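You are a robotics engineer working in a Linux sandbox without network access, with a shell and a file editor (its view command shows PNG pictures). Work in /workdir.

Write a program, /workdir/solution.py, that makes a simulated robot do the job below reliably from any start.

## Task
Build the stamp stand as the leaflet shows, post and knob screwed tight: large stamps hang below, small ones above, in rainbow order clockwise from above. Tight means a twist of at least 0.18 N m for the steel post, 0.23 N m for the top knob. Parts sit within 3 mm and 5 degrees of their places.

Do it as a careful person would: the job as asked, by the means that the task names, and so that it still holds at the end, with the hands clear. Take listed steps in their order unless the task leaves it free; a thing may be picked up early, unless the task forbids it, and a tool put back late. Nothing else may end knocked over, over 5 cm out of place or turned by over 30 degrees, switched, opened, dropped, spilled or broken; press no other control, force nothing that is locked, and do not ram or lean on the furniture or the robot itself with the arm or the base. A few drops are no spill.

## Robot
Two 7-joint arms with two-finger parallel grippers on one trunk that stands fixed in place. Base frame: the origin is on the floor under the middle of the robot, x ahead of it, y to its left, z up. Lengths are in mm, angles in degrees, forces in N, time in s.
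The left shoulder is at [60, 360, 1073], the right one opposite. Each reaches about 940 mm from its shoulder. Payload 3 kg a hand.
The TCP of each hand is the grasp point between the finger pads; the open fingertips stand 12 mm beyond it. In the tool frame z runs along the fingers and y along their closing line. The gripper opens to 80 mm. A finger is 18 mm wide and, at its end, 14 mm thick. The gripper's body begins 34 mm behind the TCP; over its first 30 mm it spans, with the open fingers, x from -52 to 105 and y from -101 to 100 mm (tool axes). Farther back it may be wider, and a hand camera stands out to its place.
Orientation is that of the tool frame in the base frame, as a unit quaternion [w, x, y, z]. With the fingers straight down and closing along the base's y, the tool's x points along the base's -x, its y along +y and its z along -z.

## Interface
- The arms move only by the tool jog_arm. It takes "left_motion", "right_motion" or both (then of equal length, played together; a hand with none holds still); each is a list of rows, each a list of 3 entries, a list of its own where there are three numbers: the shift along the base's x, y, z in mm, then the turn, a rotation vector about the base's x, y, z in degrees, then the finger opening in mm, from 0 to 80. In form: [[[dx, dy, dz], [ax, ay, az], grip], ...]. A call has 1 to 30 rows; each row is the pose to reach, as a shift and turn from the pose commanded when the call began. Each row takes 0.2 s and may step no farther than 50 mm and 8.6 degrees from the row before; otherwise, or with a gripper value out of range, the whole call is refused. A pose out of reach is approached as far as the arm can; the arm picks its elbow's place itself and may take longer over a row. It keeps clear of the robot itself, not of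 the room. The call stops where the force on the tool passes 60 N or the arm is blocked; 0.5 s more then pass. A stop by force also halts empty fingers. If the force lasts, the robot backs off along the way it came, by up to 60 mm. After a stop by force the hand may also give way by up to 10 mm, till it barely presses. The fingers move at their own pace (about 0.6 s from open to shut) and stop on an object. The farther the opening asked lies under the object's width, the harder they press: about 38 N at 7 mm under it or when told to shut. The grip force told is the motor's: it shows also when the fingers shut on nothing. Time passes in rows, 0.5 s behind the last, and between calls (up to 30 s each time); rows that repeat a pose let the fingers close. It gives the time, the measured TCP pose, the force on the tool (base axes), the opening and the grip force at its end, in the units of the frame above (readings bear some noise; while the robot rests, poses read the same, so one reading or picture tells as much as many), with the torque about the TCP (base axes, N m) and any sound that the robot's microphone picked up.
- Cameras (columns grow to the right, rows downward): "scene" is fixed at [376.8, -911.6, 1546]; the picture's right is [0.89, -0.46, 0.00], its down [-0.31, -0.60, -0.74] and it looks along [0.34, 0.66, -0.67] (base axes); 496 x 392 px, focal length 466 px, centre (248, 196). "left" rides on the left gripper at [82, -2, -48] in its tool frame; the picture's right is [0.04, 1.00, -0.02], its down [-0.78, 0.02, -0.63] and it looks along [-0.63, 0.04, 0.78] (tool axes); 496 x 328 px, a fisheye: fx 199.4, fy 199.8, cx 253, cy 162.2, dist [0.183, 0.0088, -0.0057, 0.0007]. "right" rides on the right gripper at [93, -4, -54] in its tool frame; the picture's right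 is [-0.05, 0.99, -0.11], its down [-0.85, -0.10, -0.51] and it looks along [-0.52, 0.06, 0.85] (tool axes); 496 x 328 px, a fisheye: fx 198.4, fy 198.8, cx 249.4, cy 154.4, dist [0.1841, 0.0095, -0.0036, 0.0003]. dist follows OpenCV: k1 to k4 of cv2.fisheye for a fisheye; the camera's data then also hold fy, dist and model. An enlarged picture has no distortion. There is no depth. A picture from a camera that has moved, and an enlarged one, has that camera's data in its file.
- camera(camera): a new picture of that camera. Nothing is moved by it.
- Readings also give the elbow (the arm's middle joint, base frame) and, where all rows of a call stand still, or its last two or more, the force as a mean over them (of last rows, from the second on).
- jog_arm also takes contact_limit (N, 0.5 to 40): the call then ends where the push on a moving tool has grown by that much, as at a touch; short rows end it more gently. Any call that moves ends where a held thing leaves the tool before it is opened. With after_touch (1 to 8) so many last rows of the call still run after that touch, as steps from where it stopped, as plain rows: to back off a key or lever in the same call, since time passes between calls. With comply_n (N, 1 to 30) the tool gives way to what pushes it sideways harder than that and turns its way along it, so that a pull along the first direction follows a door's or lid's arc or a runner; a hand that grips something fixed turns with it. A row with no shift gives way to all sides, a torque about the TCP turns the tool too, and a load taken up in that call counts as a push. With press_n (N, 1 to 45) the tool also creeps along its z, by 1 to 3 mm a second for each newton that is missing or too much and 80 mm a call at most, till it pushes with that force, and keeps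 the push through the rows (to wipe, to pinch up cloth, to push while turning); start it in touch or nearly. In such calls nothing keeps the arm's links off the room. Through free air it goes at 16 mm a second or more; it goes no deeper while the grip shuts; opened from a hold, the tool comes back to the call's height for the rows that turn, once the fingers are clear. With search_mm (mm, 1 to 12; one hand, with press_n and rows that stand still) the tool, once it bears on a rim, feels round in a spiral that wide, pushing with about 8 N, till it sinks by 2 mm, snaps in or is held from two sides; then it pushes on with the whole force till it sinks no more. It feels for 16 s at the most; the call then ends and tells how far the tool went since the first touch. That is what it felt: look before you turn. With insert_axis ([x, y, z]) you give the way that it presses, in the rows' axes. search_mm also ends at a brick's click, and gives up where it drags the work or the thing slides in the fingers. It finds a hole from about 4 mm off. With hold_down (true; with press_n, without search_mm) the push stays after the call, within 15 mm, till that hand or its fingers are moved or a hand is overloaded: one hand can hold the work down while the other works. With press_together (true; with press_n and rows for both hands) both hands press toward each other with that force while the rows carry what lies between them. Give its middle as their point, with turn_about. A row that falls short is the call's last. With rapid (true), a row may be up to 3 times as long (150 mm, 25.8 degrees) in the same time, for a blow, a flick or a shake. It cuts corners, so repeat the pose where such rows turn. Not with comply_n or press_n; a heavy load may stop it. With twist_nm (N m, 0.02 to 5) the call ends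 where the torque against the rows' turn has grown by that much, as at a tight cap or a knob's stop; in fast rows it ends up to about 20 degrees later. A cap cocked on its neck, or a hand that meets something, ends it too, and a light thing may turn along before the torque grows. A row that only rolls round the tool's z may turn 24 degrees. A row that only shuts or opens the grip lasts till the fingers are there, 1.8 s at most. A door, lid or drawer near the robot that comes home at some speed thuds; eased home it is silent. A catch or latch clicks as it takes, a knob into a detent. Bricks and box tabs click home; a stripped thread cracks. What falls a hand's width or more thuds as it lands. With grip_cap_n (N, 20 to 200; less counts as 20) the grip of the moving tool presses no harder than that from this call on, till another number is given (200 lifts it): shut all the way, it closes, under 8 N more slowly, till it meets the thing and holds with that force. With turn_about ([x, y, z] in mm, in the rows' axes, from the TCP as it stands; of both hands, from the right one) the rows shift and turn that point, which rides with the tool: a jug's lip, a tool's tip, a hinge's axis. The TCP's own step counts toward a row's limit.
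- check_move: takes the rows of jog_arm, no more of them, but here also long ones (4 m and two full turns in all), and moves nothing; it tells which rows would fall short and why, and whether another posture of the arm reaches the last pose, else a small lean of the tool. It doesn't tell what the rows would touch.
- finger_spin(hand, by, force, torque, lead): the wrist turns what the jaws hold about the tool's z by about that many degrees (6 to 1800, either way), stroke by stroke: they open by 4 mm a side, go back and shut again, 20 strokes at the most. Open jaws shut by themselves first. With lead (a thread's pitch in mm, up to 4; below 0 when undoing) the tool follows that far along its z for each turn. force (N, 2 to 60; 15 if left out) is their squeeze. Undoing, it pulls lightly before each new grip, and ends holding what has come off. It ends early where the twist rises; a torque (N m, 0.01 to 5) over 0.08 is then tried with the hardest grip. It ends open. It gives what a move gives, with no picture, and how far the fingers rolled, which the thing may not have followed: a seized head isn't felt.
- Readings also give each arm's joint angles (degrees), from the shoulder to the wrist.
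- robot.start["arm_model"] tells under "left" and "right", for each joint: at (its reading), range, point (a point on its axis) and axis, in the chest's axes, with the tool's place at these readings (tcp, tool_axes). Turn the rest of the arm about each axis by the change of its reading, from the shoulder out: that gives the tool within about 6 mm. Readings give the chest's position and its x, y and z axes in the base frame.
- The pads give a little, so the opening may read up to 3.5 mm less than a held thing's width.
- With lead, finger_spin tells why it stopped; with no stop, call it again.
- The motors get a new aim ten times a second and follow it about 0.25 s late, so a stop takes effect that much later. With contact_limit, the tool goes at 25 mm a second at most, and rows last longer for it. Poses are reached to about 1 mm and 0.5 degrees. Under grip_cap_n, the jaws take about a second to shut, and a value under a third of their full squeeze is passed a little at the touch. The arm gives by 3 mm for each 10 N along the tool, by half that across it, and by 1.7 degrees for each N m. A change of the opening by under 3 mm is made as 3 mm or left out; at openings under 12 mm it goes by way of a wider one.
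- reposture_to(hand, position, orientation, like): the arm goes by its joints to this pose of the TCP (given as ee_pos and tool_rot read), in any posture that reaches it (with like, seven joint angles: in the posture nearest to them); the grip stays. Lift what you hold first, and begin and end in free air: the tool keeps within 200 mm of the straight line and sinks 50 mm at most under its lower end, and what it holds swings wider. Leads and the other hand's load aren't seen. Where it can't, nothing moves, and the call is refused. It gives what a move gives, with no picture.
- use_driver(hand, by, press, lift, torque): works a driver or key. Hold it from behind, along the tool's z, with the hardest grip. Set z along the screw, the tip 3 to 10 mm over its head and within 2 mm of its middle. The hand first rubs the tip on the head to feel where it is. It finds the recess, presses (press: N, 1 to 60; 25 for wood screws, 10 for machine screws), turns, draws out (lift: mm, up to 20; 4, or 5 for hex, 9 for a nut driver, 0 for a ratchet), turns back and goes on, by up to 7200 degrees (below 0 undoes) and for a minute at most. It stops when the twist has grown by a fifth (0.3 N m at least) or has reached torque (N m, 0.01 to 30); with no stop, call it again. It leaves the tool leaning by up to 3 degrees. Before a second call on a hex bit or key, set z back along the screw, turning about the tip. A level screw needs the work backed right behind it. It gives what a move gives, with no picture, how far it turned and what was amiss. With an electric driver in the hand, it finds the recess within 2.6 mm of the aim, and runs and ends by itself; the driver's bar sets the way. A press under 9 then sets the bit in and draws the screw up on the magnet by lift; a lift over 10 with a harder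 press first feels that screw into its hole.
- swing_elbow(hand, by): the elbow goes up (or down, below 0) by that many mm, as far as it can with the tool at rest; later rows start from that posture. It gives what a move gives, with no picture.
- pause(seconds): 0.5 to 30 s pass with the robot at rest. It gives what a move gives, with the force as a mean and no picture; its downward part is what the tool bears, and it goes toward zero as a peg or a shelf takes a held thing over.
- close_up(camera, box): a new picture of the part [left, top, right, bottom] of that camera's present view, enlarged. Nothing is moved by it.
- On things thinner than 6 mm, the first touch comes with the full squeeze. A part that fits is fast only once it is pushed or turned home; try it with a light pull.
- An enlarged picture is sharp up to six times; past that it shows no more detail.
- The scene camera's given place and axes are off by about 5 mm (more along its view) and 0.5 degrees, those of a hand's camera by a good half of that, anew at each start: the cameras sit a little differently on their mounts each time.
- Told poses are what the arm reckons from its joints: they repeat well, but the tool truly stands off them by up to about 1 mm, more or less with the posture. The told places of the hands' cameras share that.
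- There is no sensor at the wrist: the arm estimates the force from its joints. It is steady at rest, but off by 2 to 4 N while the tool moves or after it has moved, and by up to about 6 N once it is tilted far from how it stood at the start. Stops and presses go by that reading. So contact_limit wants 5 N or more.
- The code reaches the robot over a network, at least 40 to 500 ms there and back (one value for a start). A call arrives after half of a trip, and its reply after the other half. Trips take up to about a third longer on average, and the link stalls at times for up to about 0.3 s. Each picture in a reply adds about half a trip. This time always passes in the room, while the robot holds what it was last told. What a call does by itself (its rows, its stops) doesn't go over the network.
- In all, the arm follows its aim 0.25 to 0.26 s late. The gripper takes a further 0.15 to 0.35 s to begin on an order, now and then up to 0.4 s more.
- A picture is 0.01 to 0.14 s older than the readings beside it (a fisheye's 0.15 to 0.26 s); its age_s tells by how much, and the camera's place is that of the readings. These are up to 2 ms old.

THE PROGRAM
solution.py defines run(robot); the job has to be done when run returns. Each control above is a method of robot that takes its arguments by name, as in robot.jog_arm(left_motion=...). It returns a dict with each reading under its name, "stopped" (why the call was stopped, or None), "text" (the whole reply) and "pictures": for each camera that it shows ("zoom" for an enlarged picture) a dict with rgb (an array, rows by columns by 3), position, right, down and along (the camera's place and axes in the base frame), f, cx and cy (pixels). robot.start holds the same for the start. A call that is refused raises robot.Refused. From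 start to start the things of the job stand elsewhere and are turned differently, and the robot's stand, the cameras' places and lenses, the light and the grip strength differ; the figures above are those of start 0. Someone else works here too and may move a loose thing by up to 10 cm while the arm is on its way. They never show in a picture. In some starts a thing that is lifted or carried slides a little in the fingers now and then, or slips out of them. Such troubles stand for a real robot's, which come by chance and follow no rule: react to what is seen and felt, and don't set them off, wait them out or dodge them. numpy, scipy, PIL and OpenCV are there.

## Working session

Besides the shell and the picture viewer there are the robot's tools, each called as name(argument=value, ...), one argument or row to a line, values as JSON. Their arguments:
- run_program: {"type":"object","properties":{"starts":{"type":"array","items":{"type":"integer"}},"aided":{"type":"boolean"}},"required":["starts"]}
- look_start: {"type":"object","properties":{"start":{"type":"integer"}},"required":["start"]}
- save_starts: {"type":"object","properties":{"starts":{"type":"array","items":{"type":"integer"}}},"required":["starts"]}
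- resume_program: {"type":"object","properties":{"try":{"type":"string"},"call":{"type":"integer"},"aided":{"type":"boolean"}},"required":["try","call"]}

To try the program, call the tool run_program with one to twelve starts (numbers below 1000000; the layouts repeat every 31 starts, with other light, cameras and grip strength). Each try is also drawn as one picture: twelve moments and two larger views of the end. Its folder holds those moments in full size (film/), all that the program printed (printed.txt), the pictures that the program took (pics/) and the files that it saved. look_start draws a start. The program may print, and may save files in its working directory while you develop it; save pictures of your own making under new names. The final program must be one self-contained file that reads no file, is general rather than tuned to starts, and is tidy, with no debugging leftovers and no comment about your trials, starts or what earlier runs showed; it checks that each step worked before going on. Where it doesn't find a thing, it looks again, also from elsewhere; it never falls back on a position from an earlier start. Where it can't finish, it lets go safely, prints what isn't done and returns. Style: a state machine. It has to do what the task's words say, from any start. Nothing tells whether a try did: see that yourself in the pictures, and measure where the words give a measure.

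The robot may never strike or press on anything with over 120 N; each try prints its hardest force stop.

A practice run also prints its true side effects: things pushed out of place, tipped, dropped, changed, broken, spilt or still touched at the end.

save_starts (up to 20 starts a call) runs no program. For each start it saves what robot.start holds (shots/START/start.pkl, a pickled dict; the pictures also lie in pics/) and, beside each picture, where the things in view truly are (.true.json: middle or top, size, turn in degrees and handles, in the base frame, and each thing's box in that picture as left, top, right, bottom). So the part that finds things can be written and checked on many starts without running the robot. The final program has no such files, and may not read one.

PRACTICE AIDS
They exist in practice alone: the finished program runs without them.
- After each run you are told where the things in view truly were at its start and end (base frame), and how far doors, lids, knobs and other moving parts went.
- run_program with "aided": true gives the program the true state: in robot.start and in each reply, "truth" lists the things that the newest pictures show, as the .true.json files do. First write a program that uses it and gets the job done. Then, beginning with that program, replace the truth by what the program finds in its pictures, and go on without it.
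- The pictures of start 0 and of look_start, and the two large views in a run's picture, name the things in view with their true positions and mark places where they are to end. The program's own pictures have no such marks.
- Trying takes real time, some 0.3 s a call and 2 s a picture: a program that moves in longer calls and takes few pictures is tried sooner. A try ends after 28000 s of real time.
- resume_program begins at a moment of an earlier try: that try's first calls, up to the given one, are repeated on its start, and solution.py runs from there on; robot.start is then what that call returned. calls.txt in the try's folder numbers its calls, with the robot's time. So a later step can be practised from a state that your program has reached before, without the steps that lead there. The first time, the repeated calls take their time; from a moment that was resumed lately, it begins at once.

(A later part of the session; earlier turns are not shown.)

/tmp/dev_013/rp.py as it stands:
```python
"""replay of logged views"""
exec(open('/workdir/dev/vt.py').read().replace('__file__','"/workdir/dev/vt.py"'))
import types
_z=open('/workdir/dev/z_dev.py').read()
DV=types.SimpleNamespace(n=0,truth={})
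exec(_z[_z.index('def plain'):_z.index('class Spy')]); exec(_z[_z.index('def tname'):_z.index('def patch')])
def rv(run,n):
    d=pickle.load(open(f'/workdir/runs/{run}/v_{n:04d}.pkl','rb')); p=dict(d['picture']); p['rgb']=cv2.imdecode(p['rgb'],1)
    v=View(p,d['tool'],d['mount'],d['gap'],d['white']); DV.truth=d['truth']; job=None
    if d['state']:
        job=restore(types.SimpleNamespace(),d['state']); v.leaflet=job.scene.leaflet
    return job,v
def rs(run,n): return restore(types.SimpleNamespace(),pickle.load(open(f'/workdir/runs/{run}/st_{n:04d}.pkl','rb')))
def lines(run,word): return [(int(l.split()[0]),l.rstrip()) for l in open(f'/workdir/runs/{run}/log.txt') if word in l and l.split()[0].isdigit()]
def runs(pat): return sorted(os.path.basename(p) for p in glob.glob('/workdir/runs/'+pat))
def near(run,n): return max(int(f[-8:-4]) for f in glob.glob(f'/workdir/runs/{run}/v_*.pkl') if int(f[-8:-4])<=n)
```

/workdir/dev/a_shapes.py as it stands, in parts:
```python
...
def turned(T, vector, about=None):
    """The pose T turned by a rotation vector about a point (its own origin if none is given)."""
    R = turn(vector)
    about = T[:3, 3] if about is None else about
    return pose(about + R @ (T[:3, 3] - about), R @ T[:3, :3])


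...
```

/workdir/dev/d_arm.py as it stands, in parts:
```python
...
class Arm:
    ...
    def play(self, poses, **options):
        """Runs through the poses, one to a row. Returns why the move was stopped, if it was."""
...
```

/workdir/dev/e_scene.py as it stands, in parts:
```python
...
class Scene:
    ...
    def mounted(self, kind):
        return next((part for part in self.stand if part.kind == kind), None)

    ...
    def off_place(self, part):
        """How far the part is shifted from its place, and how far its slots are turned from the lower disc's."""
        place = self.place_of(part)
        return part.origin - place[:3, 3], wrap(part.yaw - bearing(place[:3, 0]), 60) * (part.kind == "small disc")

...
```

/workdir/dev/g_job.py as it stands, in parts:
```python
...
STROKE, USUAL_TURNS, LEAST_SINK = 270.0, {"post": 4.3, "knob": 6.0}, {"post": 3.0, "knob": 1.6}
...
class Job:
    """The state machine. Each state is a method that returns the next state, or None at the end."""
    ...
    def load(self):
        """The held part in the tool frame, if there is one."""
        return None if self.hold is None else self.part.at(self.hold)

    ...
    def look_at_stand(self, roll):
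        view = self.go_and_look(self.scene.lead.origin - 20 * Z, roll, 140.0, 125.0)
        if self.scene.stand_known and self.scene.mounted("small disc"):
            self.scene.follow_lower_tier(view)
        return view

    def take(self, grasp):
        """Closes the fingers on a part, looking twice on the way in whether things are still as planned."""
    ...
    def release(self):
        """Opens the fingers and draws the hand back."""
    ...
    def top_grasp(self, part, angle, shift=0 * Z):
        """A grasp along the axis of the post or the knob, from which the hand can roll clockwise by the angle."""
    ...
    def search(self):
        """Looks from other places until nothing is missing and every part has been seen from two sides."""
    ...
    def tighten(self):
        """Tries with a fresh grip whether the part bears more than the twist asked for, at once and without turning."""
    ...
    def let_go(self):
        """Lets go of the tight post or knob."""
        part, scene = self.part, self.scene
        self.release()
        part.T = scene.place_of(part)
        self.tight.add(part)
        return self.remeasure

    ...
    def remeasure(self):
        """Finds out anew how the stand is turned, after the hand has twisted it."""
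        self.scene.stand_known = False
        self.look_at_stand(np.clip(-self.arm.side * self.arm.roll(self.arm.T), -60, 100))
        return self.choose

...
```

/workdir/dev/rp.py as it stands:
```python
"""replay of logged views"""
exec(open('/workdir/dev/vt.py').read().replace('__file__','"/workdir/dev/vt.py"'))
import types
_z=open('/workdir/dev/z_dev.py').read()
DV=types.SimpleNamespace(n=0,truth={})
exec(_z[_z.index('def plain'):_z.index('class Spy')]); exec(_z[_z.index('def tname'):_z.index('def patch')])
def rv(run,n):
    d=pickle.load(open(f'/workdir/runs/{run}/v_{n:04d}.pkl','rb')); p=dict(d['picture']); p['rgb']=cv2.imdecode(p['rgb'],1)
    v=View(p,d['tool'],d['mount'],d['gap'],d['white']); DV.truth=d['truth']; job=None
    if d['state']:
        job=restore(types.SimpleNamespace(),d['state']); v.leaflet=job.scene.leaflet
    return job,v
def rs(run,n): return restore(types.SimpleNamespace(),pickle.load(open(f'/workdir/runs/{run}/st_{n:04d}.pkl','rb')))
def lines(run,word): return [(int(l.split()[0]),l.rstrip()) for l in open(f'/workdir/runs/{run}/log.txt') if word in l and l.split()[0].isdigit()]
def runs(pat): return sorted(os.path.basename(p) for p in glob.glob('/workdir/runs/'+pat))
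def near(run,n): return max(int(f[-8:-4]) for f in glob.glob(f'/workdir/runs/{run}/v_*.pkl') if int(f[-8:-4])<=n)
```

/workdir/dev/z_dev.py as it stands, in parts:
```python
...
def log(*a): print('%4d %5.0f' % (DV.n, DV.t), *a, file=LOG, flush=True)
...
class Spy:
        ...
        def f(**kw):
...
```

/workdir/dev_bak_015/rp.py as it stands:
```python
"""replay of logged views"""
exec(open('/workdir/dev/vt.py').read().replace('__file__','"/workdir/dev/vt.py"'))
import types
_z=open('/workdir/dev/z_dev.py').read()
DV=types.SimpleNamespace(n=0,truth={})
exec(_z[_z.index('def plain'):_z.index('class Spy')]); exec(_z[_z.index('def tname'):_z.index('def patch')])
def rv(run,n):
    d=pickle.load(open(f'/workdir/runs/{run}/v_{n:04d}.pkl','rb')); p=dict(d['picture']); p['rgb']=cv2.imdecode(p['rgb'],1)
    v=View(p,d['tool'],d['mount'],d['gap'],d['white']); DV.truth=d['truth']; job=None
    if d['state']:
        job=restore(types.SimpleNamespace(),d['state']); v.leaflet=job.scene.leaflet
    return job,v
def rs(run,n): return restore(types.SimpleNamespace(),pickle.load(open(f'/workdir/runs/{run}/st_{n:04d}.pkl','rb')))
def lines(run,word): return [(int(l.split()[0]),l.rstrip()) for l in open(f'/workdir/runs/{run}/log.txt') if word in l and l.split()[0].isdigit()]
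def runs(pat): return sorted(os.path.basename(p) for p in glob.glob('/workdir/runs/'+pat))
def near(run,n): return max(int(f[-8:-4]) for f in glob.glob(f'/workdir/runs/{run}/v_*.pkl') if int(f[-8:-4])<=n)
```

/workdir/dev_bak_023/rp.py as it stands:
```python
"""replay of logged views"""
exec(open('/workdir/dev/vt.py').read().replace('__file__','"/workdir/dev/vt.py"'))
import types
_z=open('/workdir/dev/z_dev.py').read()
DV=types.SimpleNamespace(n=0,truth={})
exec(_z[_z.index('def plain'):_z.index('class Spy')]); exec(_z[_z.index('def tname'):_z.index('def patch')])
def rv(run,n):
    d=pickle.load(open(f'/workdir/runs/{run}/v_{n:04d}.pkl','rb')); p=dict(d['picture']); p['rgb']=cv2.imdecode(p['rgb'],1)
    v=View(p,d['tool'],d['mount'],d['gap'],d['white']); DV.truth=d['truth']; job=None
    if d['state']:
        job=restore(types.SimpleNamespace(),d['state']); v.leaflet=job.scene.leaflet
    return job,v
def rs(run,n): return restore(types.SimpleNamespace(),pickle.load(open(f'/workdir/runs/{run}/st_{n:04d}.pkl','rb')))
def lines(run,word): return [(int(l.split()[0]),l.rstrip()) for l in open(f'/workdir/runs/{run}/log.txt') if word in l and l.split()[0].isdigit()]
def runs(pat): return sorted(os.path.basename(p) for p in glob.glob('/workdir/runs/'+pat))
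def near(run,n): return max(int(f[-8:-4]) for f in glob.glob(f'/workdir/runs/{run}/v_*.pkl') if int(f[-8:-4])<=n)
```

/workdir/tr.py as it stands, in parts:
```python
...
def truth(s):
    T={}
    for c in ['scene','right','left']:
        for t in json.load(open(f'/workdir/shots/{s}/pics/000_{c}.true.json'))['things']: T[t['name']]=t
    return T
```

```bash
cd /workdir/dev && grep -E '^ *(566|577) .*search' ../runs/025_start45/log.txt | cut -c150-500; W=200 ./lg 025_start45 578 582 a; grep -h 'search_mm' ../runs/02[345]*/log.txt | sed -E 's/.*\]  ?the/the/; s/-?[0-9.]+/N/g' | sort | uniq -c | sort -rn | cut -c1-300
cat > /tmp/t.py <<'EOF'
exec(open('/workdir/dev/rp.py').read())
run='025_start45'
ims=[]
for n in (80,91,93,539):
    job,v=rv(run,near(run,n)); ims.append(cv2.resize(v.rgb.astype(np.uint8),(496,400)))
cv2.imwrite('/tmp/m.png',np.vstack([np.hstack(ims[:2]),np.hstack(ims[2:])])[...,::-1])
EOF
python3 /tmp/t.py
```

```text
1 68.2 q [  -8   34   43  107 -133   14  116]  the left tool went since the first touch: [-0.1, 4.2, -2.2]
68.7 q [ -22   45   61  110 -135   26  104]  the left tool went since the first touch: [0.0, -0.3, -2.8]
 578 928 ! l 6 (cl 6) [631.9,-49.8,970.3] F [-1.8,4.4,0.1] Mz 0.1 gap 28.8 68.6 q [ -23 46 62 110 -136 26 104] stopped in row 2: force
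 578 928 TROUBLE Trouble("the knob didnt go onto its stud")
 578 928 RECOVER knob left
 579 930 . l 3 [630,-52.4,989.3] F [-2.5,0.1,-18.8] Mz 0.19 gap 29.1 68.2 q [ -25 46 66 111 -132 28 100] 
 581 931 hold knob 0.44 tcp shift [-2.2 -0.1 -1.6] rot [ -0. -19.6 -0. ] 
 581 931 CHOOSE knob left
 581 931 DELIVER knob left
 581 931 SET_DOWN knob left
      9 the left tool went since the first touch: [N, N, N]
      7  N   N     ! l N ('press_n', N) ('search_mm', N) ('insert_axis', [N, N, N]) [N, N, N] F [N, N, N] Mz N gap N N q [  N  N  N  N N  N  N] stopped in row N (left hand): it sank and bears again, or is held from two sides; the comm the left tool went since the first touch: [N, N, N]
      3  N   N     ! l N ('press_n', N) ('search_mm', N) ('insert_axis', [N, N, N]) [N, N, N] F [N, N, N] Mz N gap N N q [ N  N  N  N N  N  N] stopped in row N (left hand): it sank and bears again, or is held from two sides; the comm the left tool went since the first touch: [N, N, N]
      3  N   N     ! l N ('press_n', N) ('search_mm', N) ('insert_axis', [N, N, N]) [N, N, N] F [N, N, N] Mz N gap N N q [ N  N  N  N N  N   N] stopped in row N (left hand): it sank and bears again, or is held from two sides; the comm the left tool went since the first touch: [N, N, N]
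      2   N   N     ! l N ('press_n', N) ('search_mm', N) ('insert_axis', [N, N, N]) [N, N, N] F [N, N, N] Mz N gap N N q [N  N  N   N   N   N  N] stopped in row N (left hand): it sank and bears again, or is held from two sides; the comm the left tool went since the first touch: [N, N, N]
      2   N   N     ! l N ('press_n', N) ('search_mm', N) ('insert_axis', [N, N, N]) [N, N, N] F [N, N, N] Mz N gap N N q [  N  N  N  N N  N  N] stopped in row N (left hand): it sank and bears again, or is held from two sides; the comm the left tool went since the first touch: [N, N, N]
      1 the right tool went since the first touch: [N, N, N]
      1  N   N     ! r N ('press_n', N) ('search_mm', N) ('insert_axis', [N, N, N]) [N, N, N] F [N, N, N] Mz N gap N N q [N  N  N N N  N   N] stopped in row N (right hand): it sank and bears again, or is held from two sides; the com the right tool went since the first touch: [N, N, N]
      1  N   N     ! r N ('press_n', N) ('search_mm', N) ('insert_axis', [N, N, N]) [N, N, N] F [N, N, N] Mz N gap N N q [ N  N   N N  N  N  N] stopped in row N (right hand): it sank and bears again, or is held from two sides; the com the right tool went since the first touch: [N, N, N]
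      1  N   N     ! r N ('press_n', N) ('search_mm', N) ('insert_axis', [N, N, N]) [N, N, N] F [N, N, N] Mz N gap N N q [  N  N  N  N N  N   N] stopped in row N (right hand): it sank and bears again, or is held from two sides; the com the right tool went since the first touch: [N, N, N]
      1  N   N     ! r N ('press_n', N) ('search_mm', N) ('insert_axis', [N, N, N]) [N, N, N] F [N, N, N] Mz N gap N N q [  N   N   N   N  N   N N] stopped in row N (right hand): it sank and bears again, or is held from two sides; the com the right tool went since the first touch: [N, N, N]
      1  N   N     ! l N ('press_n', N) ('search_mm', N) ('insert_axis', [N, N, N]) [N, N, N] F [N, N, N] Mz N gap N N q [N N N N  N N N] stopped in row N (left hand): it sank and bears again, or is held from two sides; the comm the left tool went since the first touch: [N, N, N]
      1  N   N     ! l N ('press_n', N) ('search_mm', N) ('insert_axis', [N, N, N]) [N, N, N] F [N, N, N] Mz N gap N N q [N  N  N   N   N   N  N] stopped in row N (left hand): it sank and bears again, or is held from two sides; the comm the left tool went since the first touch: [N, N, N]
      1  N   N     ! l N ('press_n', N) ('search_mm', N) ('insert_axis', [N, N, N]) [N, N, N] F [N, N, N] Mz N gap N N q [ N  N N  N  N  N N] stopped in row N (left hand): it sank and bears again, or is held from two sides; the comm the left tool went since the first touch: [N, N, N]
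      1  N   N     ! l N ('press_n', N) ('search_mm', N) ('insert_axis', [N, N, N]) [N, N, N] F [N, N, N] Mz N gap N N q [ N  N  N N N  N  N] stopped in row N (left hand): it sank and bears again, or is held from two sides; the comm the left tool went since the first touch: [N, N, N]
      1  N   N     ! l N ('press_n', N) ('search_mm', N) ('insert_axis', [N, N, N]) [N, N, N] F [N, N, N] Mz N gap N N q [ N  N  N  N  N  N N] stopped in row N (left hand): it sank and bears again, or is held from two sides; the comm the left tool went since the first touch: [N, N, N]
      1  N   N     ! l N ('press_n', N) ('search_mm', N) ('insert_axis', [N, N, N]) [N, N, N] F [N, N, N] Mz N gap N N q [  N  N  N N N  N  N] stopped in row N (left hand): it sank and bears again, or is held from two sides; the comm the left tool went since the first touch: [N, N, N]
      1   N   N     ! r N ('press_n', N) ('search_mm', N) ('insert_axis', [N, N, N]) [N, N, N] F [N, N, N] Mz N gap N N q [N  N  N  N   N   N  N] stopped in row N (right hand): it sank and bears again, or is held from two sides; the com the right tool went since the first touch: [N, N, N]
      1   N   N     ! l N ('press_n', N) ('search_mm', N) ('insert_axis', [N, N, N]) [N, N, N] F [N, N, N] Mz N gap N N q [ N  N  N  N N  N  N] stopped in row N (left hand): it sank and bears again, or is held from two sides; the comm the left tool went since the first touch: [N, N, N]
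```

View /tmp/m.png

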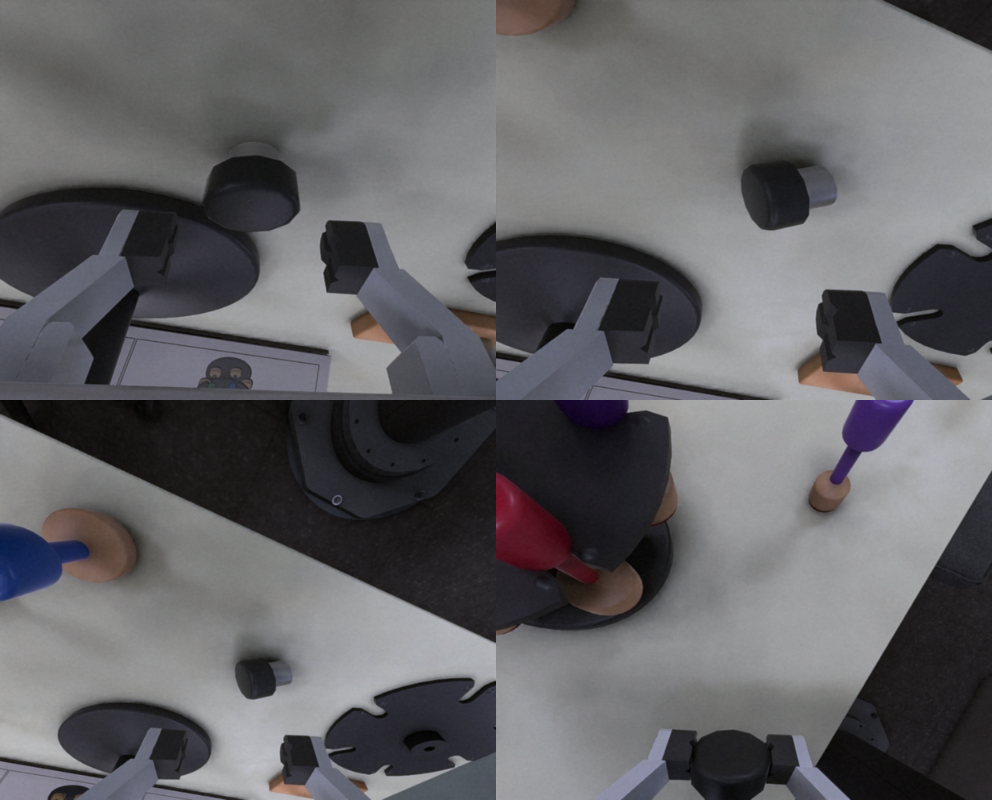

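```bash
cd /workdir/dev && W=190 ./lg 025_start69 372 388 a | cut -c1-190;  W=150 ./lg 025_start69 389 470 | grep -v 'stand small' | head -30; ls ../runs/025_start69 | grep -v '^v_\|^st_'; echo; echo 75; W=200 ./lg 025_start75 400 480 | grep -v 'RUN_DOWN\|CHOOSE' | head -60
```

```text
 372 631 placed small disc True 0.94 off [0. 0. 0.9] -0.2 err [-0.2 0.1 -0.6] tilt 0 yaw 28.0 dyaw 0.1
 372 631 CHOOSE small disc right
 372 631 plan turn 0 (knob,right,0,12,(7.7)) cpu 0.0
 372 631 FETCH knob right
 374 635 . r 13 [537.9,-86.6,840.2] F [0.5,-0.5,0.1] Mz 0.16 gap 43.2 0.1 q [-89 -45 118 123 57 49 -48] 
 376 636 stand foot True 0.98 el 0.50 moved [0. 0. 0.] 0.0 err [-0.2 0.1 0.1] tilt 0 yaw 175.0
 377 639 . r 8 (cl 10) [539.1,-85.4,804.7] F [0.8,-0.2,-0.4] Mz 0.11 gap 43.2 0.1 q [-92 -49 123 121 61 46 -51] 
 380 642 . r 5 (cl 10) [539.1,-85.7,779.6] F [1.1,-1,0.2] Mz 0.19 gap 43.2 0.0 q [-94 -51 126 120 64 45 -52] 
 381 643 . r 1 [539,-85.6,779.8] F [1.2,-1.2,0.3] Mz 0.19 gap 29.2 33.7 q [-94 -51 126 120 64 45 -52] 
 382 645 . r 5 [538.9,-85.2,819.4] F [1.9,-2,-0.9] Mz 0.06 gap 29.2 34.1 q [-90 -48 121 122 59 48 -50] 
 382 645 DELIVER knob right
 382 645 MOUNT knob right
 384 647 ! r 12 [538.9,-85.4,978.6] F [0.1,-0.2,0.6] Mz 0.05 gap 0.0 26.3 q [-75 -36 98 122 42 60 -40] stopped in row 6: the held thing left the tool
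 384 647 TROUBLE Trouble(the right hand lost its hold)
 384 647 RECOVER knob right
 384 647 LOST knob 0.96 False [539.2 -85.3 956.8] [-0. 0. 1.] 
 385 648 ! r 1 [538.9,-85.3,978.5] F [0.2,-0.3,0.8] Mz 0.05 gap 42.9 0.1 q [-75 -36 98 121 42 60 -40] heard: thud,thud,thud
 387 650 stand small disc True 0.93 el 0.40 moved [0.2 1.2 0.1] -0.2 err [ 0. 1.3 -0.5] tilt 0 yaw 28.0 dyaw -0.1
 387 650 FOUND knob 0.34 True [ 742.6 -151.9 766.9] [-0.5 0.8 0.4] 
 387 650 CHOOSE knob right
 387 650 SEARCH knob right
 391 656 LOST knob 0.12 True [ 742.6 -151.9 766.9] [-0.5 0.8 0.4] 
 391 656 FOUND knob 0.58 True [ 660. -122.6 772.9] [-1. 0. 0.] 
 399 670 LOST knob 0.97 True [ 660. -122.6 772.9] [-1. 0. 0.] 
 399 670 FOUND knob 0.00 True [549.1 244.9 772.9] [0.8 0.6 0. ] 
 405 686 LOST knob 0.09 True [549.1 244.9 772.9] [0.8 0.6 0. ] 
 405 686 LOST knob 0.45 True [549.1 244.9 772.9] [0.8 0.6 0. ] 
 405 686 confirmed knob False 
 409 699 FOUND knob 0.00 True [777.2 -82. 766.9] [-0.9 0. 0.4] 
 417 711 LOST knob 0.14 True [777.2 -82. 766.9] [-0.9 0. 0.4] 
 417 711 FOUND knob 0.75 True [ 729.9 -293.3 772.9] [-0.1 1. 0. ] 
 423 723 LOST knob 0.17 True [ 729.9 -293.3 772.9] [-0.1 1. 0. ] 
 423 723 FOUND knob 0.29 True [1061.7 -155. 772.9] [-0.9 0.4 0. ] 
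 423 723 LOST knob 0.29 True [1061.7 -155. 772.9] [-0.9 0.4 0. ] 
 423 723 FOUND knob 0.34 True [1061.7 -155. 772.9] [-0.9 0.4 0. ] 
 428 740 LOST knob 0.34 True [1061.7 -155. 772.9] [-0.9 0.4 0. ] 
 428 740 FOUND knob 0.25 True [1061.7 -155. 772.9] [-0.9 0.4 0. ] 
 428 740 LOST knob 0.25 True [1061.7 -155. 772.9] [-0.9 0.4 0. ] 
 428 740 confirmed knob False 
 432 756 FOUND knob 0.00 True [ 833.3 -250.4 766.9] [-0.6 0.7 0.4] 
 436 761 stand foot True 0.86 el 0.83 moved [0. 0. 0.] 0.0 err [-0.7 0.1 -0. ] tilt 0 yaw 175.0
 436 761 LOST knob 0.00 True [ 833.3 -250.4 766.9] [-0.6 0.7 0.4] 
 436 761 FOUND knob 0.28 True [ 667. -143. 758.] [0. 0. 1.] 
 444 775 LOST knob 0.92 True [ 666.5 -142.5 758. ] [0. 0. 1.] 
 444 775 FOUND knob 0.00 True [526.1 212.5 766.9] [ 0.6 -0.7 0.4] 
 450 792 LOST knob 0.00 True [526.1 212.5 766.9] [ 0.6 -0.7 0.4] 
 450 792 LOST knob 0.15 True [526.1 212.5 766.9] [ 0.6 -0.7 0.4] 
 450 792 FOUND knob 0.35 True [419.6 215.1 766.9] [-0.3 0.9 0.4] 
 450 792 LOST knob 0.35 True [419.6 215.1 766.9] [-0.3 0.9 0.4] 
 450 792 confirmed knob False 
 454 805 FOUND knob 0.00 True [620.6 40.7 766.9] [ 0.8 -0.6 0.4] 
log.txt
pics
printed.txt
solution.py

75
 400 717 stand foot True 0.95 el 0.40 moved [0. 0. 0.] 0.0 err [ 1.4 -1. 0.7] tilt 0 yaw -147.0
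 403 723 DELIVER knob right
 403 723 MOUNT knob right
 407 728 hold knob 0.94 tcp shift [ 0.1 -0.6 0. ] rot [ 0. -0.4 0. ] 
 407 728 stand small disc True 0.92 el 0.80 moved [ 0. -0.1 0.4] -0.0 err [ 0.4 -1.1 0.2] tilt 0 yaw 178.0 dyaw 0.5
 407 728 way [array([ 653.4,-199.5,974. ]),array([ 653.4,-199.5,945.3])]
 409 732 ! r 8 (cl 6) [652.5,-199.9,952.9] F [-3.8,1.9,1.5] Mz 0.14 gap 27.7 61.0 q [-100 -60 98 107 63 75 -31] stopped in row 5: force; the 
 409 732 SCREW knob right
 410 734 stroke [85. 12. 6.] {twist_nm: 0.4} -> 84 False 
 415 748 stroke [270. 12. 6.] {twist_nm: 0.4} -> 270 False 
 420 762 stroke [270. 12. 6.] {twist_nm: 0.4} -> 270 False 
 425 778 stroke [270. 12. 6.] {twist_nm: 0.4} -> 270 False 
 430 793 stroke [270. 12. 6.] {twist_nm: 0.4} -> 270 False 
 435 807 stroke [270. 12. 6.] {twist_nm: 0.4} -> 270 False 
 443 842 stroke [270. 3. 6.] {twist_nm: 0.33} -> 269 False 
 451 874 stroke [269. 3. 6.] {twist_nm: 0.33} -> 269 False 
 456 885 ! r 30 (twist_nm,0.33) [652,-200.2,946] F [1,3,-0.2] Mz 0.36 gap 27.7 61.1 q [-110 -36 119 110 38 57 -189] stopped in row 8: twist
 456 885 stroke [270. 3. 6.] {twist_nm: 0.33} -> 15 True 
 456 885 TIGHTEN knob right
 461 896 ! r 23 (twist_nm,0.33) [652,-199.9,945.6] F [0.6,0.5,0.6] Mz 0.32 gap 27.7 61.1 q [-109 -37 117 110 39 58 -180] stopped in row 19: twist
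 461 896 stroke [30. 2. 6.] {twist_nm: 0.33} -> 25 True 
 461 896 TIGHTEN knob right
 466 907 stroke [30. 2. 6.] {twist_nm: 0.33} -> 30 False 
 468 917 ! r 30 (twist_nm,0.33) [653.5,-200,946.1] F [1.2,0.8,-0.1] Mz 0.32 gap 27.7 61.1 q [-102 -52 104 108 55 68 -81] stopped in row 7: twist
 468 917 stroke [240. 3. 6.] {twist_nm: 0.33} -> 102 True 
 468 917 TIGHTEN knob right
 473 930 stroke [30. 2. 6.] {twist_nm: 0.33} -> 30 False 
 474 936 ! r 30 (twist_nm,0.33) [653.2,-199,945.5] F [-1.3,1.3,0] Mz 0.25 gap 27.7 60.9 q [-105 -44 110 108 48 63 -129] stopped in row 20: twist
 474 936 stroke [240. 3. 6.] {twist_nm: 0.33} -> 51 True 
 474 936 TIGHTEN knob right
 479 943 ! r 23 (twist_nm,0.33) [652.7,-200.3,946.3] F [1.1,1.8,1.7] Mz 0.02 gap 27.7 61.0 q [-113 -34 122 110 35 56 -201] stopped in row 4: twist
 479 943 stroke [30. 2. 6.] {twist_nm: 0.33} -> 1 True 
 479 943 LET_GO knob right
```

```bash
cd /workdir/dev && cat > ty.py <<'EOF'
"""ty.py RUNPAT : true yaws of the stand's parts before and after the knob, with the knob's strokes"""
import glob,pickle,sys,os,re
for d in sorted(glob.glob('/workdir/runs/'+sys.argv[1])):
    L=open(d+'/log.txt').read().split('\n')
    def at(w): return [int(l.split()[0]) for l in L if w in l]
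    a,b=at('SCREW knob'),at('LET_GO knob')
    if not a or not b: continue
    ns=sorted(int(f[-8:-4]) for f in glob.glob(d+'/v_*'))
    T=[pickle.load(open(d+'/v_%04d.pkl'%n,'rb'))['truth'] for n in (max(n for n in ns if n<=a[0]),[n for n in ns if n>b[-1]][min(3,len([n for n in ns if n>b[-1]])-1)])]
    if not T[0]: continue
    w=lambda x,p=360:(x+p/2)%p-p/2
    def strokes(lo,hi):
        S=[re.search(r'-> (-?\d+) (\w)',l).groups() for l in L if ' stroke ' in l and lo<=int(l.split()[0])<=hi]
        i=next(i for i,s in enumerate(S) if s[1]=='T'); return '%d|'%sum(int(s[0]) for s in S[:i+1])+' '.join(s[0]+'!'*(s[1]=='T') for s in S[i+1:])
    print(os.path.basename(d),'d(foot,L,post,S)',[int(w(T[1][n]['yaw']-T[0][n]['yaw'])) for n in ('stamp stand foot','large slotted disc','steel post','small slotted disc')],'off',[int(w(t['small slotted disc']['yaw']-t['large slotted disc']['yaw'],60)) for t in T],'post',strokes(at('SCREW post')[0],at('LET_GO post')[-1]),'knob',strokes(a[0],b[-1]))
EOF
python3 ty.py '02[345]*'; W=200 ./lg 025_start75 100 175 a | grep -A3 -B1 -E 'BED_IN' | tail -8;  W=200 ./lg 025_start75 443 479 a | grep twist_nm | grep -v stroke | cut -c1-110
```

```text
023_start10 d(foot,L,post,S) [0, 0, 0, 0] off [1, 1] post 1263|1! 70 knob 2263|1!
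023_start13 d(foot,L,post,S) [0, 0, 0, -1] off [2, 1] post 1415|1! 71 knob 2233|1!
023_start14 d(foot,L,post,S) [0, 0, 0, 0] off [2, 2] post 1582|0! 72 knob 2556|1!
023_start15 d(foot,L,post,S) [1, 0, 1, 1] off [1, 2] post 1561|1! 71 knob 1307|30 240 270 245! 30 239 75! 1!
023_start2 d(foot,L,post,S) [-78, -78, -78, -77] off [1, 2] post 1358|1! 71 knob 2116|1!
023_start3 d(foot,L,post,S) [0, 0, 1, 0] off [1, 1] post 1208|1! 71 knob 1695|30 240 270 215! 3!
023_start31 d(foot,L,post,S) [-1, 0, 0, 0] off [2, 2] post 1693|1! 70 knob 1150|30 239 270 269 54! 30 16! 1!
023_start4 d(foot,L,post,S) [-1, -1, -3, -1] off [1, 1] post 1826|0! 72 knob 1837|1!
023_start5 d(foot,L,post,S) [0, 0, -1, 0] off [1, 1] post 1376|1! 71 knob 1803|1!
023_start6 d(foot,L,post,S) [-1, -1, -2, -2] off [2, 1] post 1218|0! 72 knob 1970|1!
023_start7 d(foot,L,post,S) [0, 0, 0, -1] off [2, 1] post 1241|2! 71 knob 2267|1!
023_start8 d(foot,L,post,S) [0, -1, -1, -1] off [1, 1] post 1651|2! 71 knob 1978|7! 11! 1!
024_start32 d(foot,L,post,S) [0, 0, 0, 0] off [-2, -2] post 1764|0! 71 knob 2441|2!
024_start33 d(foot,L,post,S) [0, 0, 1, 0] off [0, 0] post 1322|3! 72 knob 1986|2!
024_start36 d(foot,L,post,S) [0, 0, 0, 0] off [0, 0] post 1377|0! 71 knob 1802|1!
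024_start37 d(foot,L,post,S) [0, 0, 0, 0] off [0, 0] post 1216|1! 70 knob 1964|1!
024_start39 d(foot,L,post,S) [0, 0, 0, 0] off [1, 1] post 1651|1! 71 knob 1981|0!
024_start40 d(foot,L,post,S) [-1, -1, -1, -3] off [0, -2] post 1280|2! 71 knob 2003|1!
024_start42 d(foot,L,post,S) [1, 1, 0, 0] off [1, 0] post 1358|1! 72 knob 1940|5!
024_start43 d(foot,L,post,S) [0, 0, 0, 0] off [0, 0] post 1664|1! 71 knob 1657|30 240 270 21! 1!
024_start46 d(foot,L,post,S) [0, 0, 1, 0] off [1, 1] post 1555|2! 71 knob 2439|1!
024_start62 d(foot,L,post,S) [-1, -1, -1, -1] off [0, 0] post 1689|1! 72 knob 243|30 228! 30 240 270 269 269 269 215! 0!
025_start63 d(foot,L,post,S) [0, 0, 0, 0] off [0, 0] post 1771|1! 71 knob 2160|30 239 51! 1!
025_start64 d(foot,L,post,S) [1, 0, 0, 1] off [-1, 0] post 1316|1! 72 knob 1985|2!
025_start65 d(foot,L,post,S) [0, 0, 0, 0] off [0, 0] post 1225|9! 11! 6! 7! 6! 10! 6! 71 knob 2190|30 237! 1!
025_start66 d(foot,L,post,S) [0, 0, 0, 0] off [0, 0] post 1746|1! 70 knob 1801|28! 1!
025_start67 d(foot,L,post,S) [0, 0, 0, 0] off [0, 0] post 1376|1! 70 knob 1807|1!
025_start70 d(foot,L,post,S) [0, 0, 0, 1] off [-1, 0] post 1654|0! 71 knob 1983|1!
025_start72 d(foot,L,post,S) [0, 0, 0, 0] off [0, 0] post 787|30 240 211! 1! 71 knob 2261|1!
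025_start75 d(foot,L,post,S) [0, 0, -1, -8] off [0, -8] post 1411|0! 72 knob 1987|25! 30 102! 30 51! 1!
025_start77 d(foot,L,post,S) [-1, 0, 0, 0] off [0, 0] post 1554|1! 71 knob 2432|3!
 172 300 stroke [30. 2. 6.] {twist_nm: 0.33} -> 0 True 
 172 300 BED_IN post right
 173 307 . r 30 [650.4,-198.1,905.3] F [-9.9,-1.2,25.5] Mz 0.52 gap 22.3 61.1 q [ -15 27 32 113 -20 46 -160] 
 174 314 . r 30 [651.7,-196.8,905.4] F [-5.2,1.2,24.1] Mz 1.05 gap 22.3 61.6 q [ -14 27 31 113 -19 45 -152] 
 175 321 . r 30 [652.2,-196.7,905.2] F [-1.6,0.9,23.2] Mz 1.2 gap 22.3 61.3 q [ -12 26 29 113 -18 45 -144] 
 443 842 . r 3 (twist_nm,0.33) [653.3,-200.3,947] F [-1.2,3.9,1.2] Mz 0.27 gap 27.7 61.0 q [-100 -67 94 106 69
 448 858 . r 30 (twist_nm,0.33) [653.1,-199.6,946.2] F [-0.4,4.2,14.3] Mz 0.21 gap 27.7 60.5 q [-104 -46 109 1
 449 865 . r 30 (twist_nm,0.33) [653.9,-199.8,946.1] F [3.9,1.3,12.1] Mz 0.12 gap 27.7 60.4 q [-101 -58 100 10
 450 872 . r 30 (twist_nm,0.33) [653.7,-200.8,945.8] F [-2.7,0.5,13.7] Mz 0.04 gap 27.7 60.9 q [-100 -67 94 10
 451 874 . r 3 (twist_nm,0.33) [653.6,-200.8,945.8] F [1.1,0.7,1.7] Mz 0.06 gap 27.7 60.2 q [-99 -68 94 106 69
 456 885 ! r 30 (twist_nm,0.33) [652,-200.2,946] F [1,3,-0.2] Mz 0.36 gap 27.7 61.1 q [-110 -36 119 110 38 57 
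 461 896 ! r 23 (twist_nm,0.33) [652,-199.9,945.6] F [0.6,0.5,0.6] Mz 0.32 gap 27.7 61.1 q [-109 -37 117 110 3
 466 907 . r 23 (twist_nm,0.33) [653.4,-200.2,946.4] F [2.2,1.4,-0.3] Mz 0.19 gap 27.7 61.1 q [-109 -38 116 10
 467 914 . r 30 (twist_nm,0.33) [653.5,-200,946.2] F [2.5,1.5,14.3] Mz 0.04 gap 27.7 60.5 q [-103 -49 107 108 
 468 917 ! r 30 (twist_nm,0.33) [653.5,-200,946.1] F [1.2,0.8,-0.1] Mz 0.32 gap 27.7 61.1 q [-102 -52 104 108 
 473 930 . r 23 (twist_nm,0.33) [652.6,-199.7,945.8] F [0.4,0.4,0] Mz 0.23 gap 27.7 60.9 q [-109 -38 117 109 4
 474 936 ! r 30 (twist_nm,0.33) [653.2,-199,945.5] F [-1.3,1.3,0] Mz 0.25 gap 27.7 60.9 q [-105 -44 110 108 48
 479 943 ! r 23 (twist_nm,0.33) [652.7,-200.3,946.3] F [1.1,1.8,1.7] Mz 0.02 gap 27.7 61.0 q [-113 -34 122 110
```

```bash
cd /workdir/dev && cat d_arm.py; grep -n -A8 'def finger_boxes' b_vision.py; W=200 ./lg 025_start75 480 490; ls ../runs/025_start75/st_04[89]*
```

```text
# ---------------------------------------------------------------- the arms

DOWN = np.diag([-1.0, 1.0, -1.0])
WRIST_BACK, WRIST_ASIDE, LIMB_LENGTH, LIMB_RADIUS = 207.0, 88.0, 362.0, 60.0
FOREARM_BALLS = ((0, 0), (0, 75), (70, 0), (70, 60), (140, 20), (210, 0), (280, 0))  # from the wrist: toward the elbow, to the left
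LEAST_STRETCH, EASY_STRETCH, MOST_STRETCH = 260.0, 695.0, 714.0
ROLL_RANGE = {"left": (-185.0, 95.0), "right": (-95.0, 185.0)}
USUAL_POSTURE = (-38.0, 0.0, 145.0, 0.0, 72.0)
ROW_MM, ROW_DEGREES, MOST_ROWS, FULL_OPENING = 42.0, 8.0, 30, 80.0
WIDE_BOX = (95.0, 0.0, 405.0, 260.0)


class Trouble(Exception):
    """A move or a check didn't go as planned."""


class NoWay(Trouble):
    """A move wasn't made, since there is no clear way within reach."""


class Bump(Trouble):
    """A move through what should have been free air met something."""


def tool_axes(yaw, tilt=0.0):
    """Fingers down, the camera looking toward `yaw`, the fingertips tilted that way by `tilt`."""
    return turn(Z * yaw) @ turn(-Y * tilt) @ DOWN


def eased(rows, ramp=3):
    """Shares of a way, row by row, that take about `rows` rows at full speed and begin and end gently."""
    if rows <= 0:
        return np.ones(1)
    for count in itertools.count(1):
        k = np.arange(1, count + 1)
        speeds = np.minimum(np.minimum(k, k[::-1]) / ramp, 1)
        if speeds.sum() >= rows:
            return np.cumsum(speeds) / speeds.sum()


class Arm:
    """One arm with its gripper and its camera."""

    def __init__(self, robot, hand, readings):
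        self.robot, self.hand, self.readings = robot, hand, readings
        self.side = 1 if hand == "left" else -1
        self.shoulder = np.array(readings["chest position"]) + [60.0, 360.0 * self.side, 0.0]
        self.lens = robot.start["pictures"][hand]
        self.mount = inverse(self.T) @ camera_pose(self.lens)
        self.white = None
        self.opening, self.lost_hold = self.gap, False

    @property
    def T(self):
        w, *vector = self.readings[f"{self.hand}_tool_rot"]
        return pose(self.readings[f"{self.hand}_ee_pos"], Rotation.from_quat([*vector, w]).as_matrix())

    @property
    def gap(self):
        return self.readings[f"{self.hand}_finger_gap"]

    @property
    def pressed(self):
        """Whether the hand is pushed by more than a part's weight and the reading's own error."""
        return norm(np.array(self.readings[f"{self.hand}_ft_force"])) > 12

    @property
    def twisted(self):
        return abs(self.readings[f"{self.hand}_joint angles"][2]) > 70

    def azimuth(self, point):
        return bearing(point - self.shoulder)

    def attitude(self, T):
        """The tool's lean (a rotation vector) and its yaw, counted the way that the wrist can roll."""
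        return swing(-Z, T[:3, 2]), self.azimuth(T[:3, 3]) + self.roll(T)

    def roll(self, T):
        """How far the tool's yaw is from the direction in which the arm reaches out."""
        middle = sum(ROLL_RANGE[self.hand]) / 2
        yaw = np.degrees(np.arctan2(-T[1, 0] - T[0, 1], T[1, 1] - T[0, 0]))
        return middle + wrap(yaw - self.azimuth(T[:3, 3]) - middle)

    def stretch(self, T):
        """The distance from the shoulder to the wrist."""
        flange = T[:3, 3] - WRIST_BACK * T[:3, 2] - self.shoulder
        along = flange @ T[:3, 2]
        return np.hypot(along, norm(flange - along * T[:3, 2]) - WRIST_ASIDE)

    def forearm(self, T, swivels):
        """The middles of balls that fill the wrist and the forearm, with the elbow swung from the top by each swivel."""
        axis = T[:3, 2]
        flange = T[:3, 3] - WRIST_BACK * axis
        bend = np.sqrt(max(0.0, LIMB_LENGTH ** 2 - self.stretch(T) ** 2 / 4))
        elbow = 0.6 * self.shoulder + 0.4 * flange + bend * heading(swivels)[:, :2] @ [Z, heading(self.azimuth(flange) + 90)]
        aside = unit(elbow - flange - np.outer((elbow - flange) @ axis, axis))
        wrist = flange + WRIST_ASIDE * aside
        return wrist[:, None] + FOREARM_BALLS @ np.stack([unit(elbow - wrist), np.cross(axis, aside)], 1)

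    def reaches(self, T, leeway=0.0):
        low, high = ROLL_RANGE[self.hand]
        return low - leeway <= self.roll(T) <= high + leeway and LEAST_STRETCH - leeway < self.stretch(T) < MOST_STRETCH + leeway / 4

    def way(self, start, end, step=ROW_MM, ramp=3):
        """The poses, row by row, of a straight move."""
        (lean, yaw), (end_lean, end_yaw) = self.attitude(start), self.attitude(end)
        shift = end[:3, 3] - start[:3, 3]
        turning = abs(end_yaw - yaw) + 0.6 * norm(end_lean - lean)
        shares = eased(max(norm(shift) / step, max(turning, 1.2 * norm(end_lean - lean)) / ROW_DEGREES), ramp)
        return [pose(start[:3, 3] + k * shift, turn(lean + k * (end_lean - lean)) @ tool_axes(yaw + k * (end_yaw - yaw)))
                for k in shares]

    def rows(self, start, poses):
        """The poses as rows of a jog. Turns past half a circle go on the way that they began."""
        rows, vector = [], np.zeros(3)
        for T in poses:
            short = turn_vector(T[:3, :3] @ start[:3, :3].T)
            long = short - 360 * unit(short)
            vector = long if norm(long - vector) < norm(short - vector) else short
            rows.append([(T[:3, 3] - start[:3, 3]).tolist(), vector.tolist(), float(min(self.opening, FULL_OPENING))])
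        return rows

    def call(self, control, **arguments):
        reply = getattr(self.robot, control)(**arguments)
        self.readings.update(reply)
        return reply

    def play(self, poses, **options):
        """Runs through the poses, one to a row. Returns why the move was stopped, if it was."""
        for first in range(0, len(poses), MOST_ROWS):
            rows = self.rows(poses[first - 1] if first else self.T, poses[first:first + MOST_ROWS])
            reply = self.call("jog_arm", **{f"{self.hand}_motion": rows}, **options)
            if reply["stopped"]:
                self.lost_hold |= "left the tool" in reply["stopped"]
                return reply["stopped"]
        return None

    def through(self, stations, step=ROW_MM, ramp=2):
        stations = (self.T, *stations)
        return [T for a, b in zip(stations, stations[1:]) for T in self.way(a, b, step, ramp)]

    def can_go(self, *stations):
        """Whether the robot itself finds the way through the stations within reach."""
        poses = self.through(stations)
        poses = poses[::-int(np.ceil(len(poses) / MOST_ROWS))][::-1]
        return "every row is in reach" in self.robot.check_move(**{f"{self.hand}_motion": self.rows(self.T, poses)})["text"]

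    def move(self, *stations, step=ROW_MM):
        """Goes through the stations in straight lines, through free air. If it meets something, it draws back."""
        start, goal, poses = self.T, stations[-1], self.through(stations, step)
        stopped = self.play(poses)
        if not (stopped or self.pressed or self.is_at(goal)) and self.is_at(goal, 12.0):
            stopped = self.play(self.through([goal], step))
        if self.lost_hold and stopped:
            raise Trouble(f"the {self.hand} hand lost its hold")
        if stopped or self.pressed and not self.is_at(goal):
            gaps = [norm((T - self.T)[:3, 3]) for T in poses]
            behind = [T for T, gap in zip(poses[:np.argmin(gaps)], gaps) if gap > 30]
            self.play(self.through([start, *behind][-1:], 10.0))
            raise Bump(f"the {self.hand} arm met something on its way")
        if not self.is_at(goal):
            raise Trouble(f"the {self.hand} arm fell short")

    def creep(self, *stations, step=5.0, limit=10.0):
        """Goes slowly through the stations. Returns whether it was stopped by a touch on the way."""
        stopped = self.play(self.through(stations, step, ramp=1), contact_limit=limit)
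        if self.lost_hold:
            raise Trouble(f"the {self.hand} hand lost its hold")
        return bool(stopped)

    def is_at(self, T, tolerance=4.0):
        return norm(self.T[:3, 3] - T[:3, 3]) < tolerance and norm(turn_vector(self.T[:3, :3] @ T[:3, :3].T)) < tolerance

    def unwind(self):
        """Brings the arm back into its usual posture, with the fingers down. It needs free air all round."""
        position = self.T[:3, 3]
        orientation = np.roll(Rotation.from_matrix(tool_axes(0.0)).as_quat(), 1)
        with contextlib.suppress(self.robot.Refused):
            self.call("reposture_to", hand=self.hand, position=position.tolist(), orientation=orientation.tolist(),
                      like=[float(self.azimuth(position)), *USUAL_POSTURE, float(self.azimuth(position))])

    def grip(self, opening):
        self.opening = opening
        self.play([self.T])
        self.lost_hold = False

    def picture(self, box=WIDE_BOX):
        return self.robot.close_up(camera=self.hand, box=[float(edge) for edge in box])["pictures"]["zoom"]

    def box_around(self, point, radius):
        """The part of the fisheye picture that shows a ball of this radius."""
        centre = apply(inverse(self.T @ self.mount), point)
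        across = unit(np.cross(Y, centre))
        rim = centre + radius * np.array([across, -across, np.cross(unit(centre), across), np.cross(across, unit(centre))])
        angle = np.radians(angle_between(rim, Z))[:, None]
        spread = angle * (1 + sum(k * angle ** (2 * n + 2) for n, k in enumerate(self.lens["dist"])))
        pixels = [self.lens["cx"], self.lens["cy"]] + self.lens["f"] * spread * unit(rim[:, :2])
        size = np.array(self.lens["rgb"].shape[1::-1])
        return np.r_[np.clip(pixels.min(0), 0, size - 60), np.clip(pixels.max(0), 60, size)]

    def look(self, point=None, radius=None):
        """An enlarged view of the ball round a point, or a wide view."""
        self.call("pause", seconds=0.5)
        picture = self.picture() if point is None else self.picture(self.box_around(point, radius))
        if self.white is None:
            self.white = white_of(picture)
        return View(picture, self.T, self.mount, self.gap, self.white)
13:def finger_boxes(gap):
14-    """The fingers as boxes in the tool frame."""
15-    for side in (-1, 1):
16-        for half_width, inner, outer, back, front in ((9, 0, 14.5, -8, 12), (10, 8, 21, -17, -8), (10.5, 12, 27, -34, -17)):
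17-            ys = sorted((side * (gap / 2 + inner), side * (gap / 2 + outer)))
18-            yield (-half_width, ys[0], back), (half_width, ys[1], front)
19-
20-
21-def camera_pose(picture):
 481 946 REMEASURE knob right
 485 951 stand small disc True 0.97 el 0.73 moved [-0.2 1.3 -0.5] -0.3 err [-0.7 -0.2 -0.3] tilt 0 yaw 170.0 dyaw 0.7
 485 951 lower -8.0 err [-0.2 0.4 -0.1] tilt 0 yaw 178.0 dyaw 0.7
 485 951 CHOOSE knob right
 485 951 plan turn 0 (small orange stamp,right,0,0,(0)) cpu 0.4
 485 951 FETCH small orange stamp right
../runs/025_start75/st_0485.pkl
../runs/025_start75/st_0495.pkl
```

```bash
cd /workdir/dev && cat > x5.py <<'EOF'
def exp(job):
    scene = job.scene; part = job.part = scene.mounted('small disc')
    grasps = [g for g in job.planner.grasps(part) if g.tilt == 0]
    log('grasps', [(g.arm.hand, g.tilt, round(g.cost)) for g in job.planner.grasps(part)])
    job.take(min(grasps, key=lambda g: g.cost - 5 * (g.arm is job.arm)))
    shift, angle = scene.off_place(part); log('angle', angle)
    arm = job.arm
    for k in range(4):
        arm.play([turned(arm.T, -angle * Z * s / 4) for s in (0.33, 0.66, 1, 1, 1)])
    job.release(); scene.stand_known = False; job.look_at_stand(0)
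    log([(n, DV.truth[n]['yaw']) for n in ('stamp stand foot', 'large slotted disc', 'steel post', 'small slotted disc')])
    job.part = scene.mounted('knob'); job.take(job.top_grasp(job.part, STROKE))
    log(job.tighten()); job.let_go(); job.remeasure()
    log([(n, DV.truth[n]['yaw']) for n in ('stamp stand foot', 'large slotted disc', 'steel post', 'small slotted disc')])
Job.exp = exp
EOF
./mk resume=025_start75/st_0485.pkl x5.py "FIRST='exp'" STOP_TIME=2200
```

```text
(no output)
```

resume_program(
  try="025_start75",
  call=485,
  aided=true,
)

```text
start 75: the program ran to its end; ended at 1013 s after 39 calls; force stops 0; side effects: none; picture: runs/026_start75/film.png
truly, at the start (base frame, mm): stamp stand foot middle [649.0, -198.0, 793.0], turned -74.0 degrees; large slotted disc middle [559.0, 39.0, 750.0], turned -73.0 degrees; large red stamp middle [539.0, -161.0, 776.0], turned -142.0 degrees; large orange stamp middle [601.0, -456.0, 776.0], turned 1.0 degrees; large yellow stamp middle [512.0, -551.0, 776.0], turned -70.0 degrees; large green stamp middle [542.0, -368.0, 776.0], turned 34.0 degrees; large blue stamp middle [684.0, -433.0, 776.0], turned -91.0 degrees; large purple stamp middle [791.0, -500.0, 776.0], turned -23.0 degrees; small slotted disc middle [676.0, -667.0, 750.0], turned 130.0 degrees; small red stamp middle [492.0, -419.0, 776.0], turned 46.0 degrees; small orange stamp middle [585.0, -536.0, 776.0], turned 162.0 degrees; small yellow stamp middle [662.0, -349.0, 776.0], turned -29.0 degrees; small green stamp middle [477.0, -232.0, 776.0], turned 80.0 degrees; small blue stamp middle [653.0, -526.0, 776.0], turned 77.0 degrees; small purple stamp middle [705.0, -302.0, 776.0], turned -73.0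 degrees; steel post middle [695.0, 48.0, 804.0], turned 148.0 degrees
truly, at the end (base frame, mm): stamp stand foot middle [654.0, -199.0, 793.0], turned -147.0 degrees; large slotted disc middle [654.0, -200.0, 825.0], turned 179.0 degrees; large red stamp middle [654.0, -257.0, 809.0], turned 175.0 degrees; large orange stamp middle [605.0, -227.0, 809.0], turned 18.0 degrees; large yellow stamp middle [606.0, -170.0, 809.0], turned -86.0 degrees; large green stamp middle [656.0, -141.0, 809.0], turned -56.0 degrees; large blue stamp middle [704.0, -171.0, 809.0], turned -167.0 degrees; large purple stamp middle [704.0, -230.0, 809.0], turned -30.0 degrees; small slotted disc middle [653.0, -199.0, 916.0], turned 178.0 degrees; small red stamp middle [492.0, -419.0, 776.0], turned 46.0 degrees; small orange stamp middle [585.0, -536.0, 776.0], turned 162.0 degrees; small yellow stamp middle [662.0, -349.0, 776.0], turned -29.0 degrees; small green stamp middle [477.0, -232.0, 776.0], turned 80.0 degrees; small blue stamp middle [653.0, -526.0, 776.0], turned 77.0 degrees; small purple stamp middle [658.0, -299.0, 776.0], turned -25.0 degrees; steel post middle [654.0, -199.0, 884.0], turned 57.0 degrees
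```

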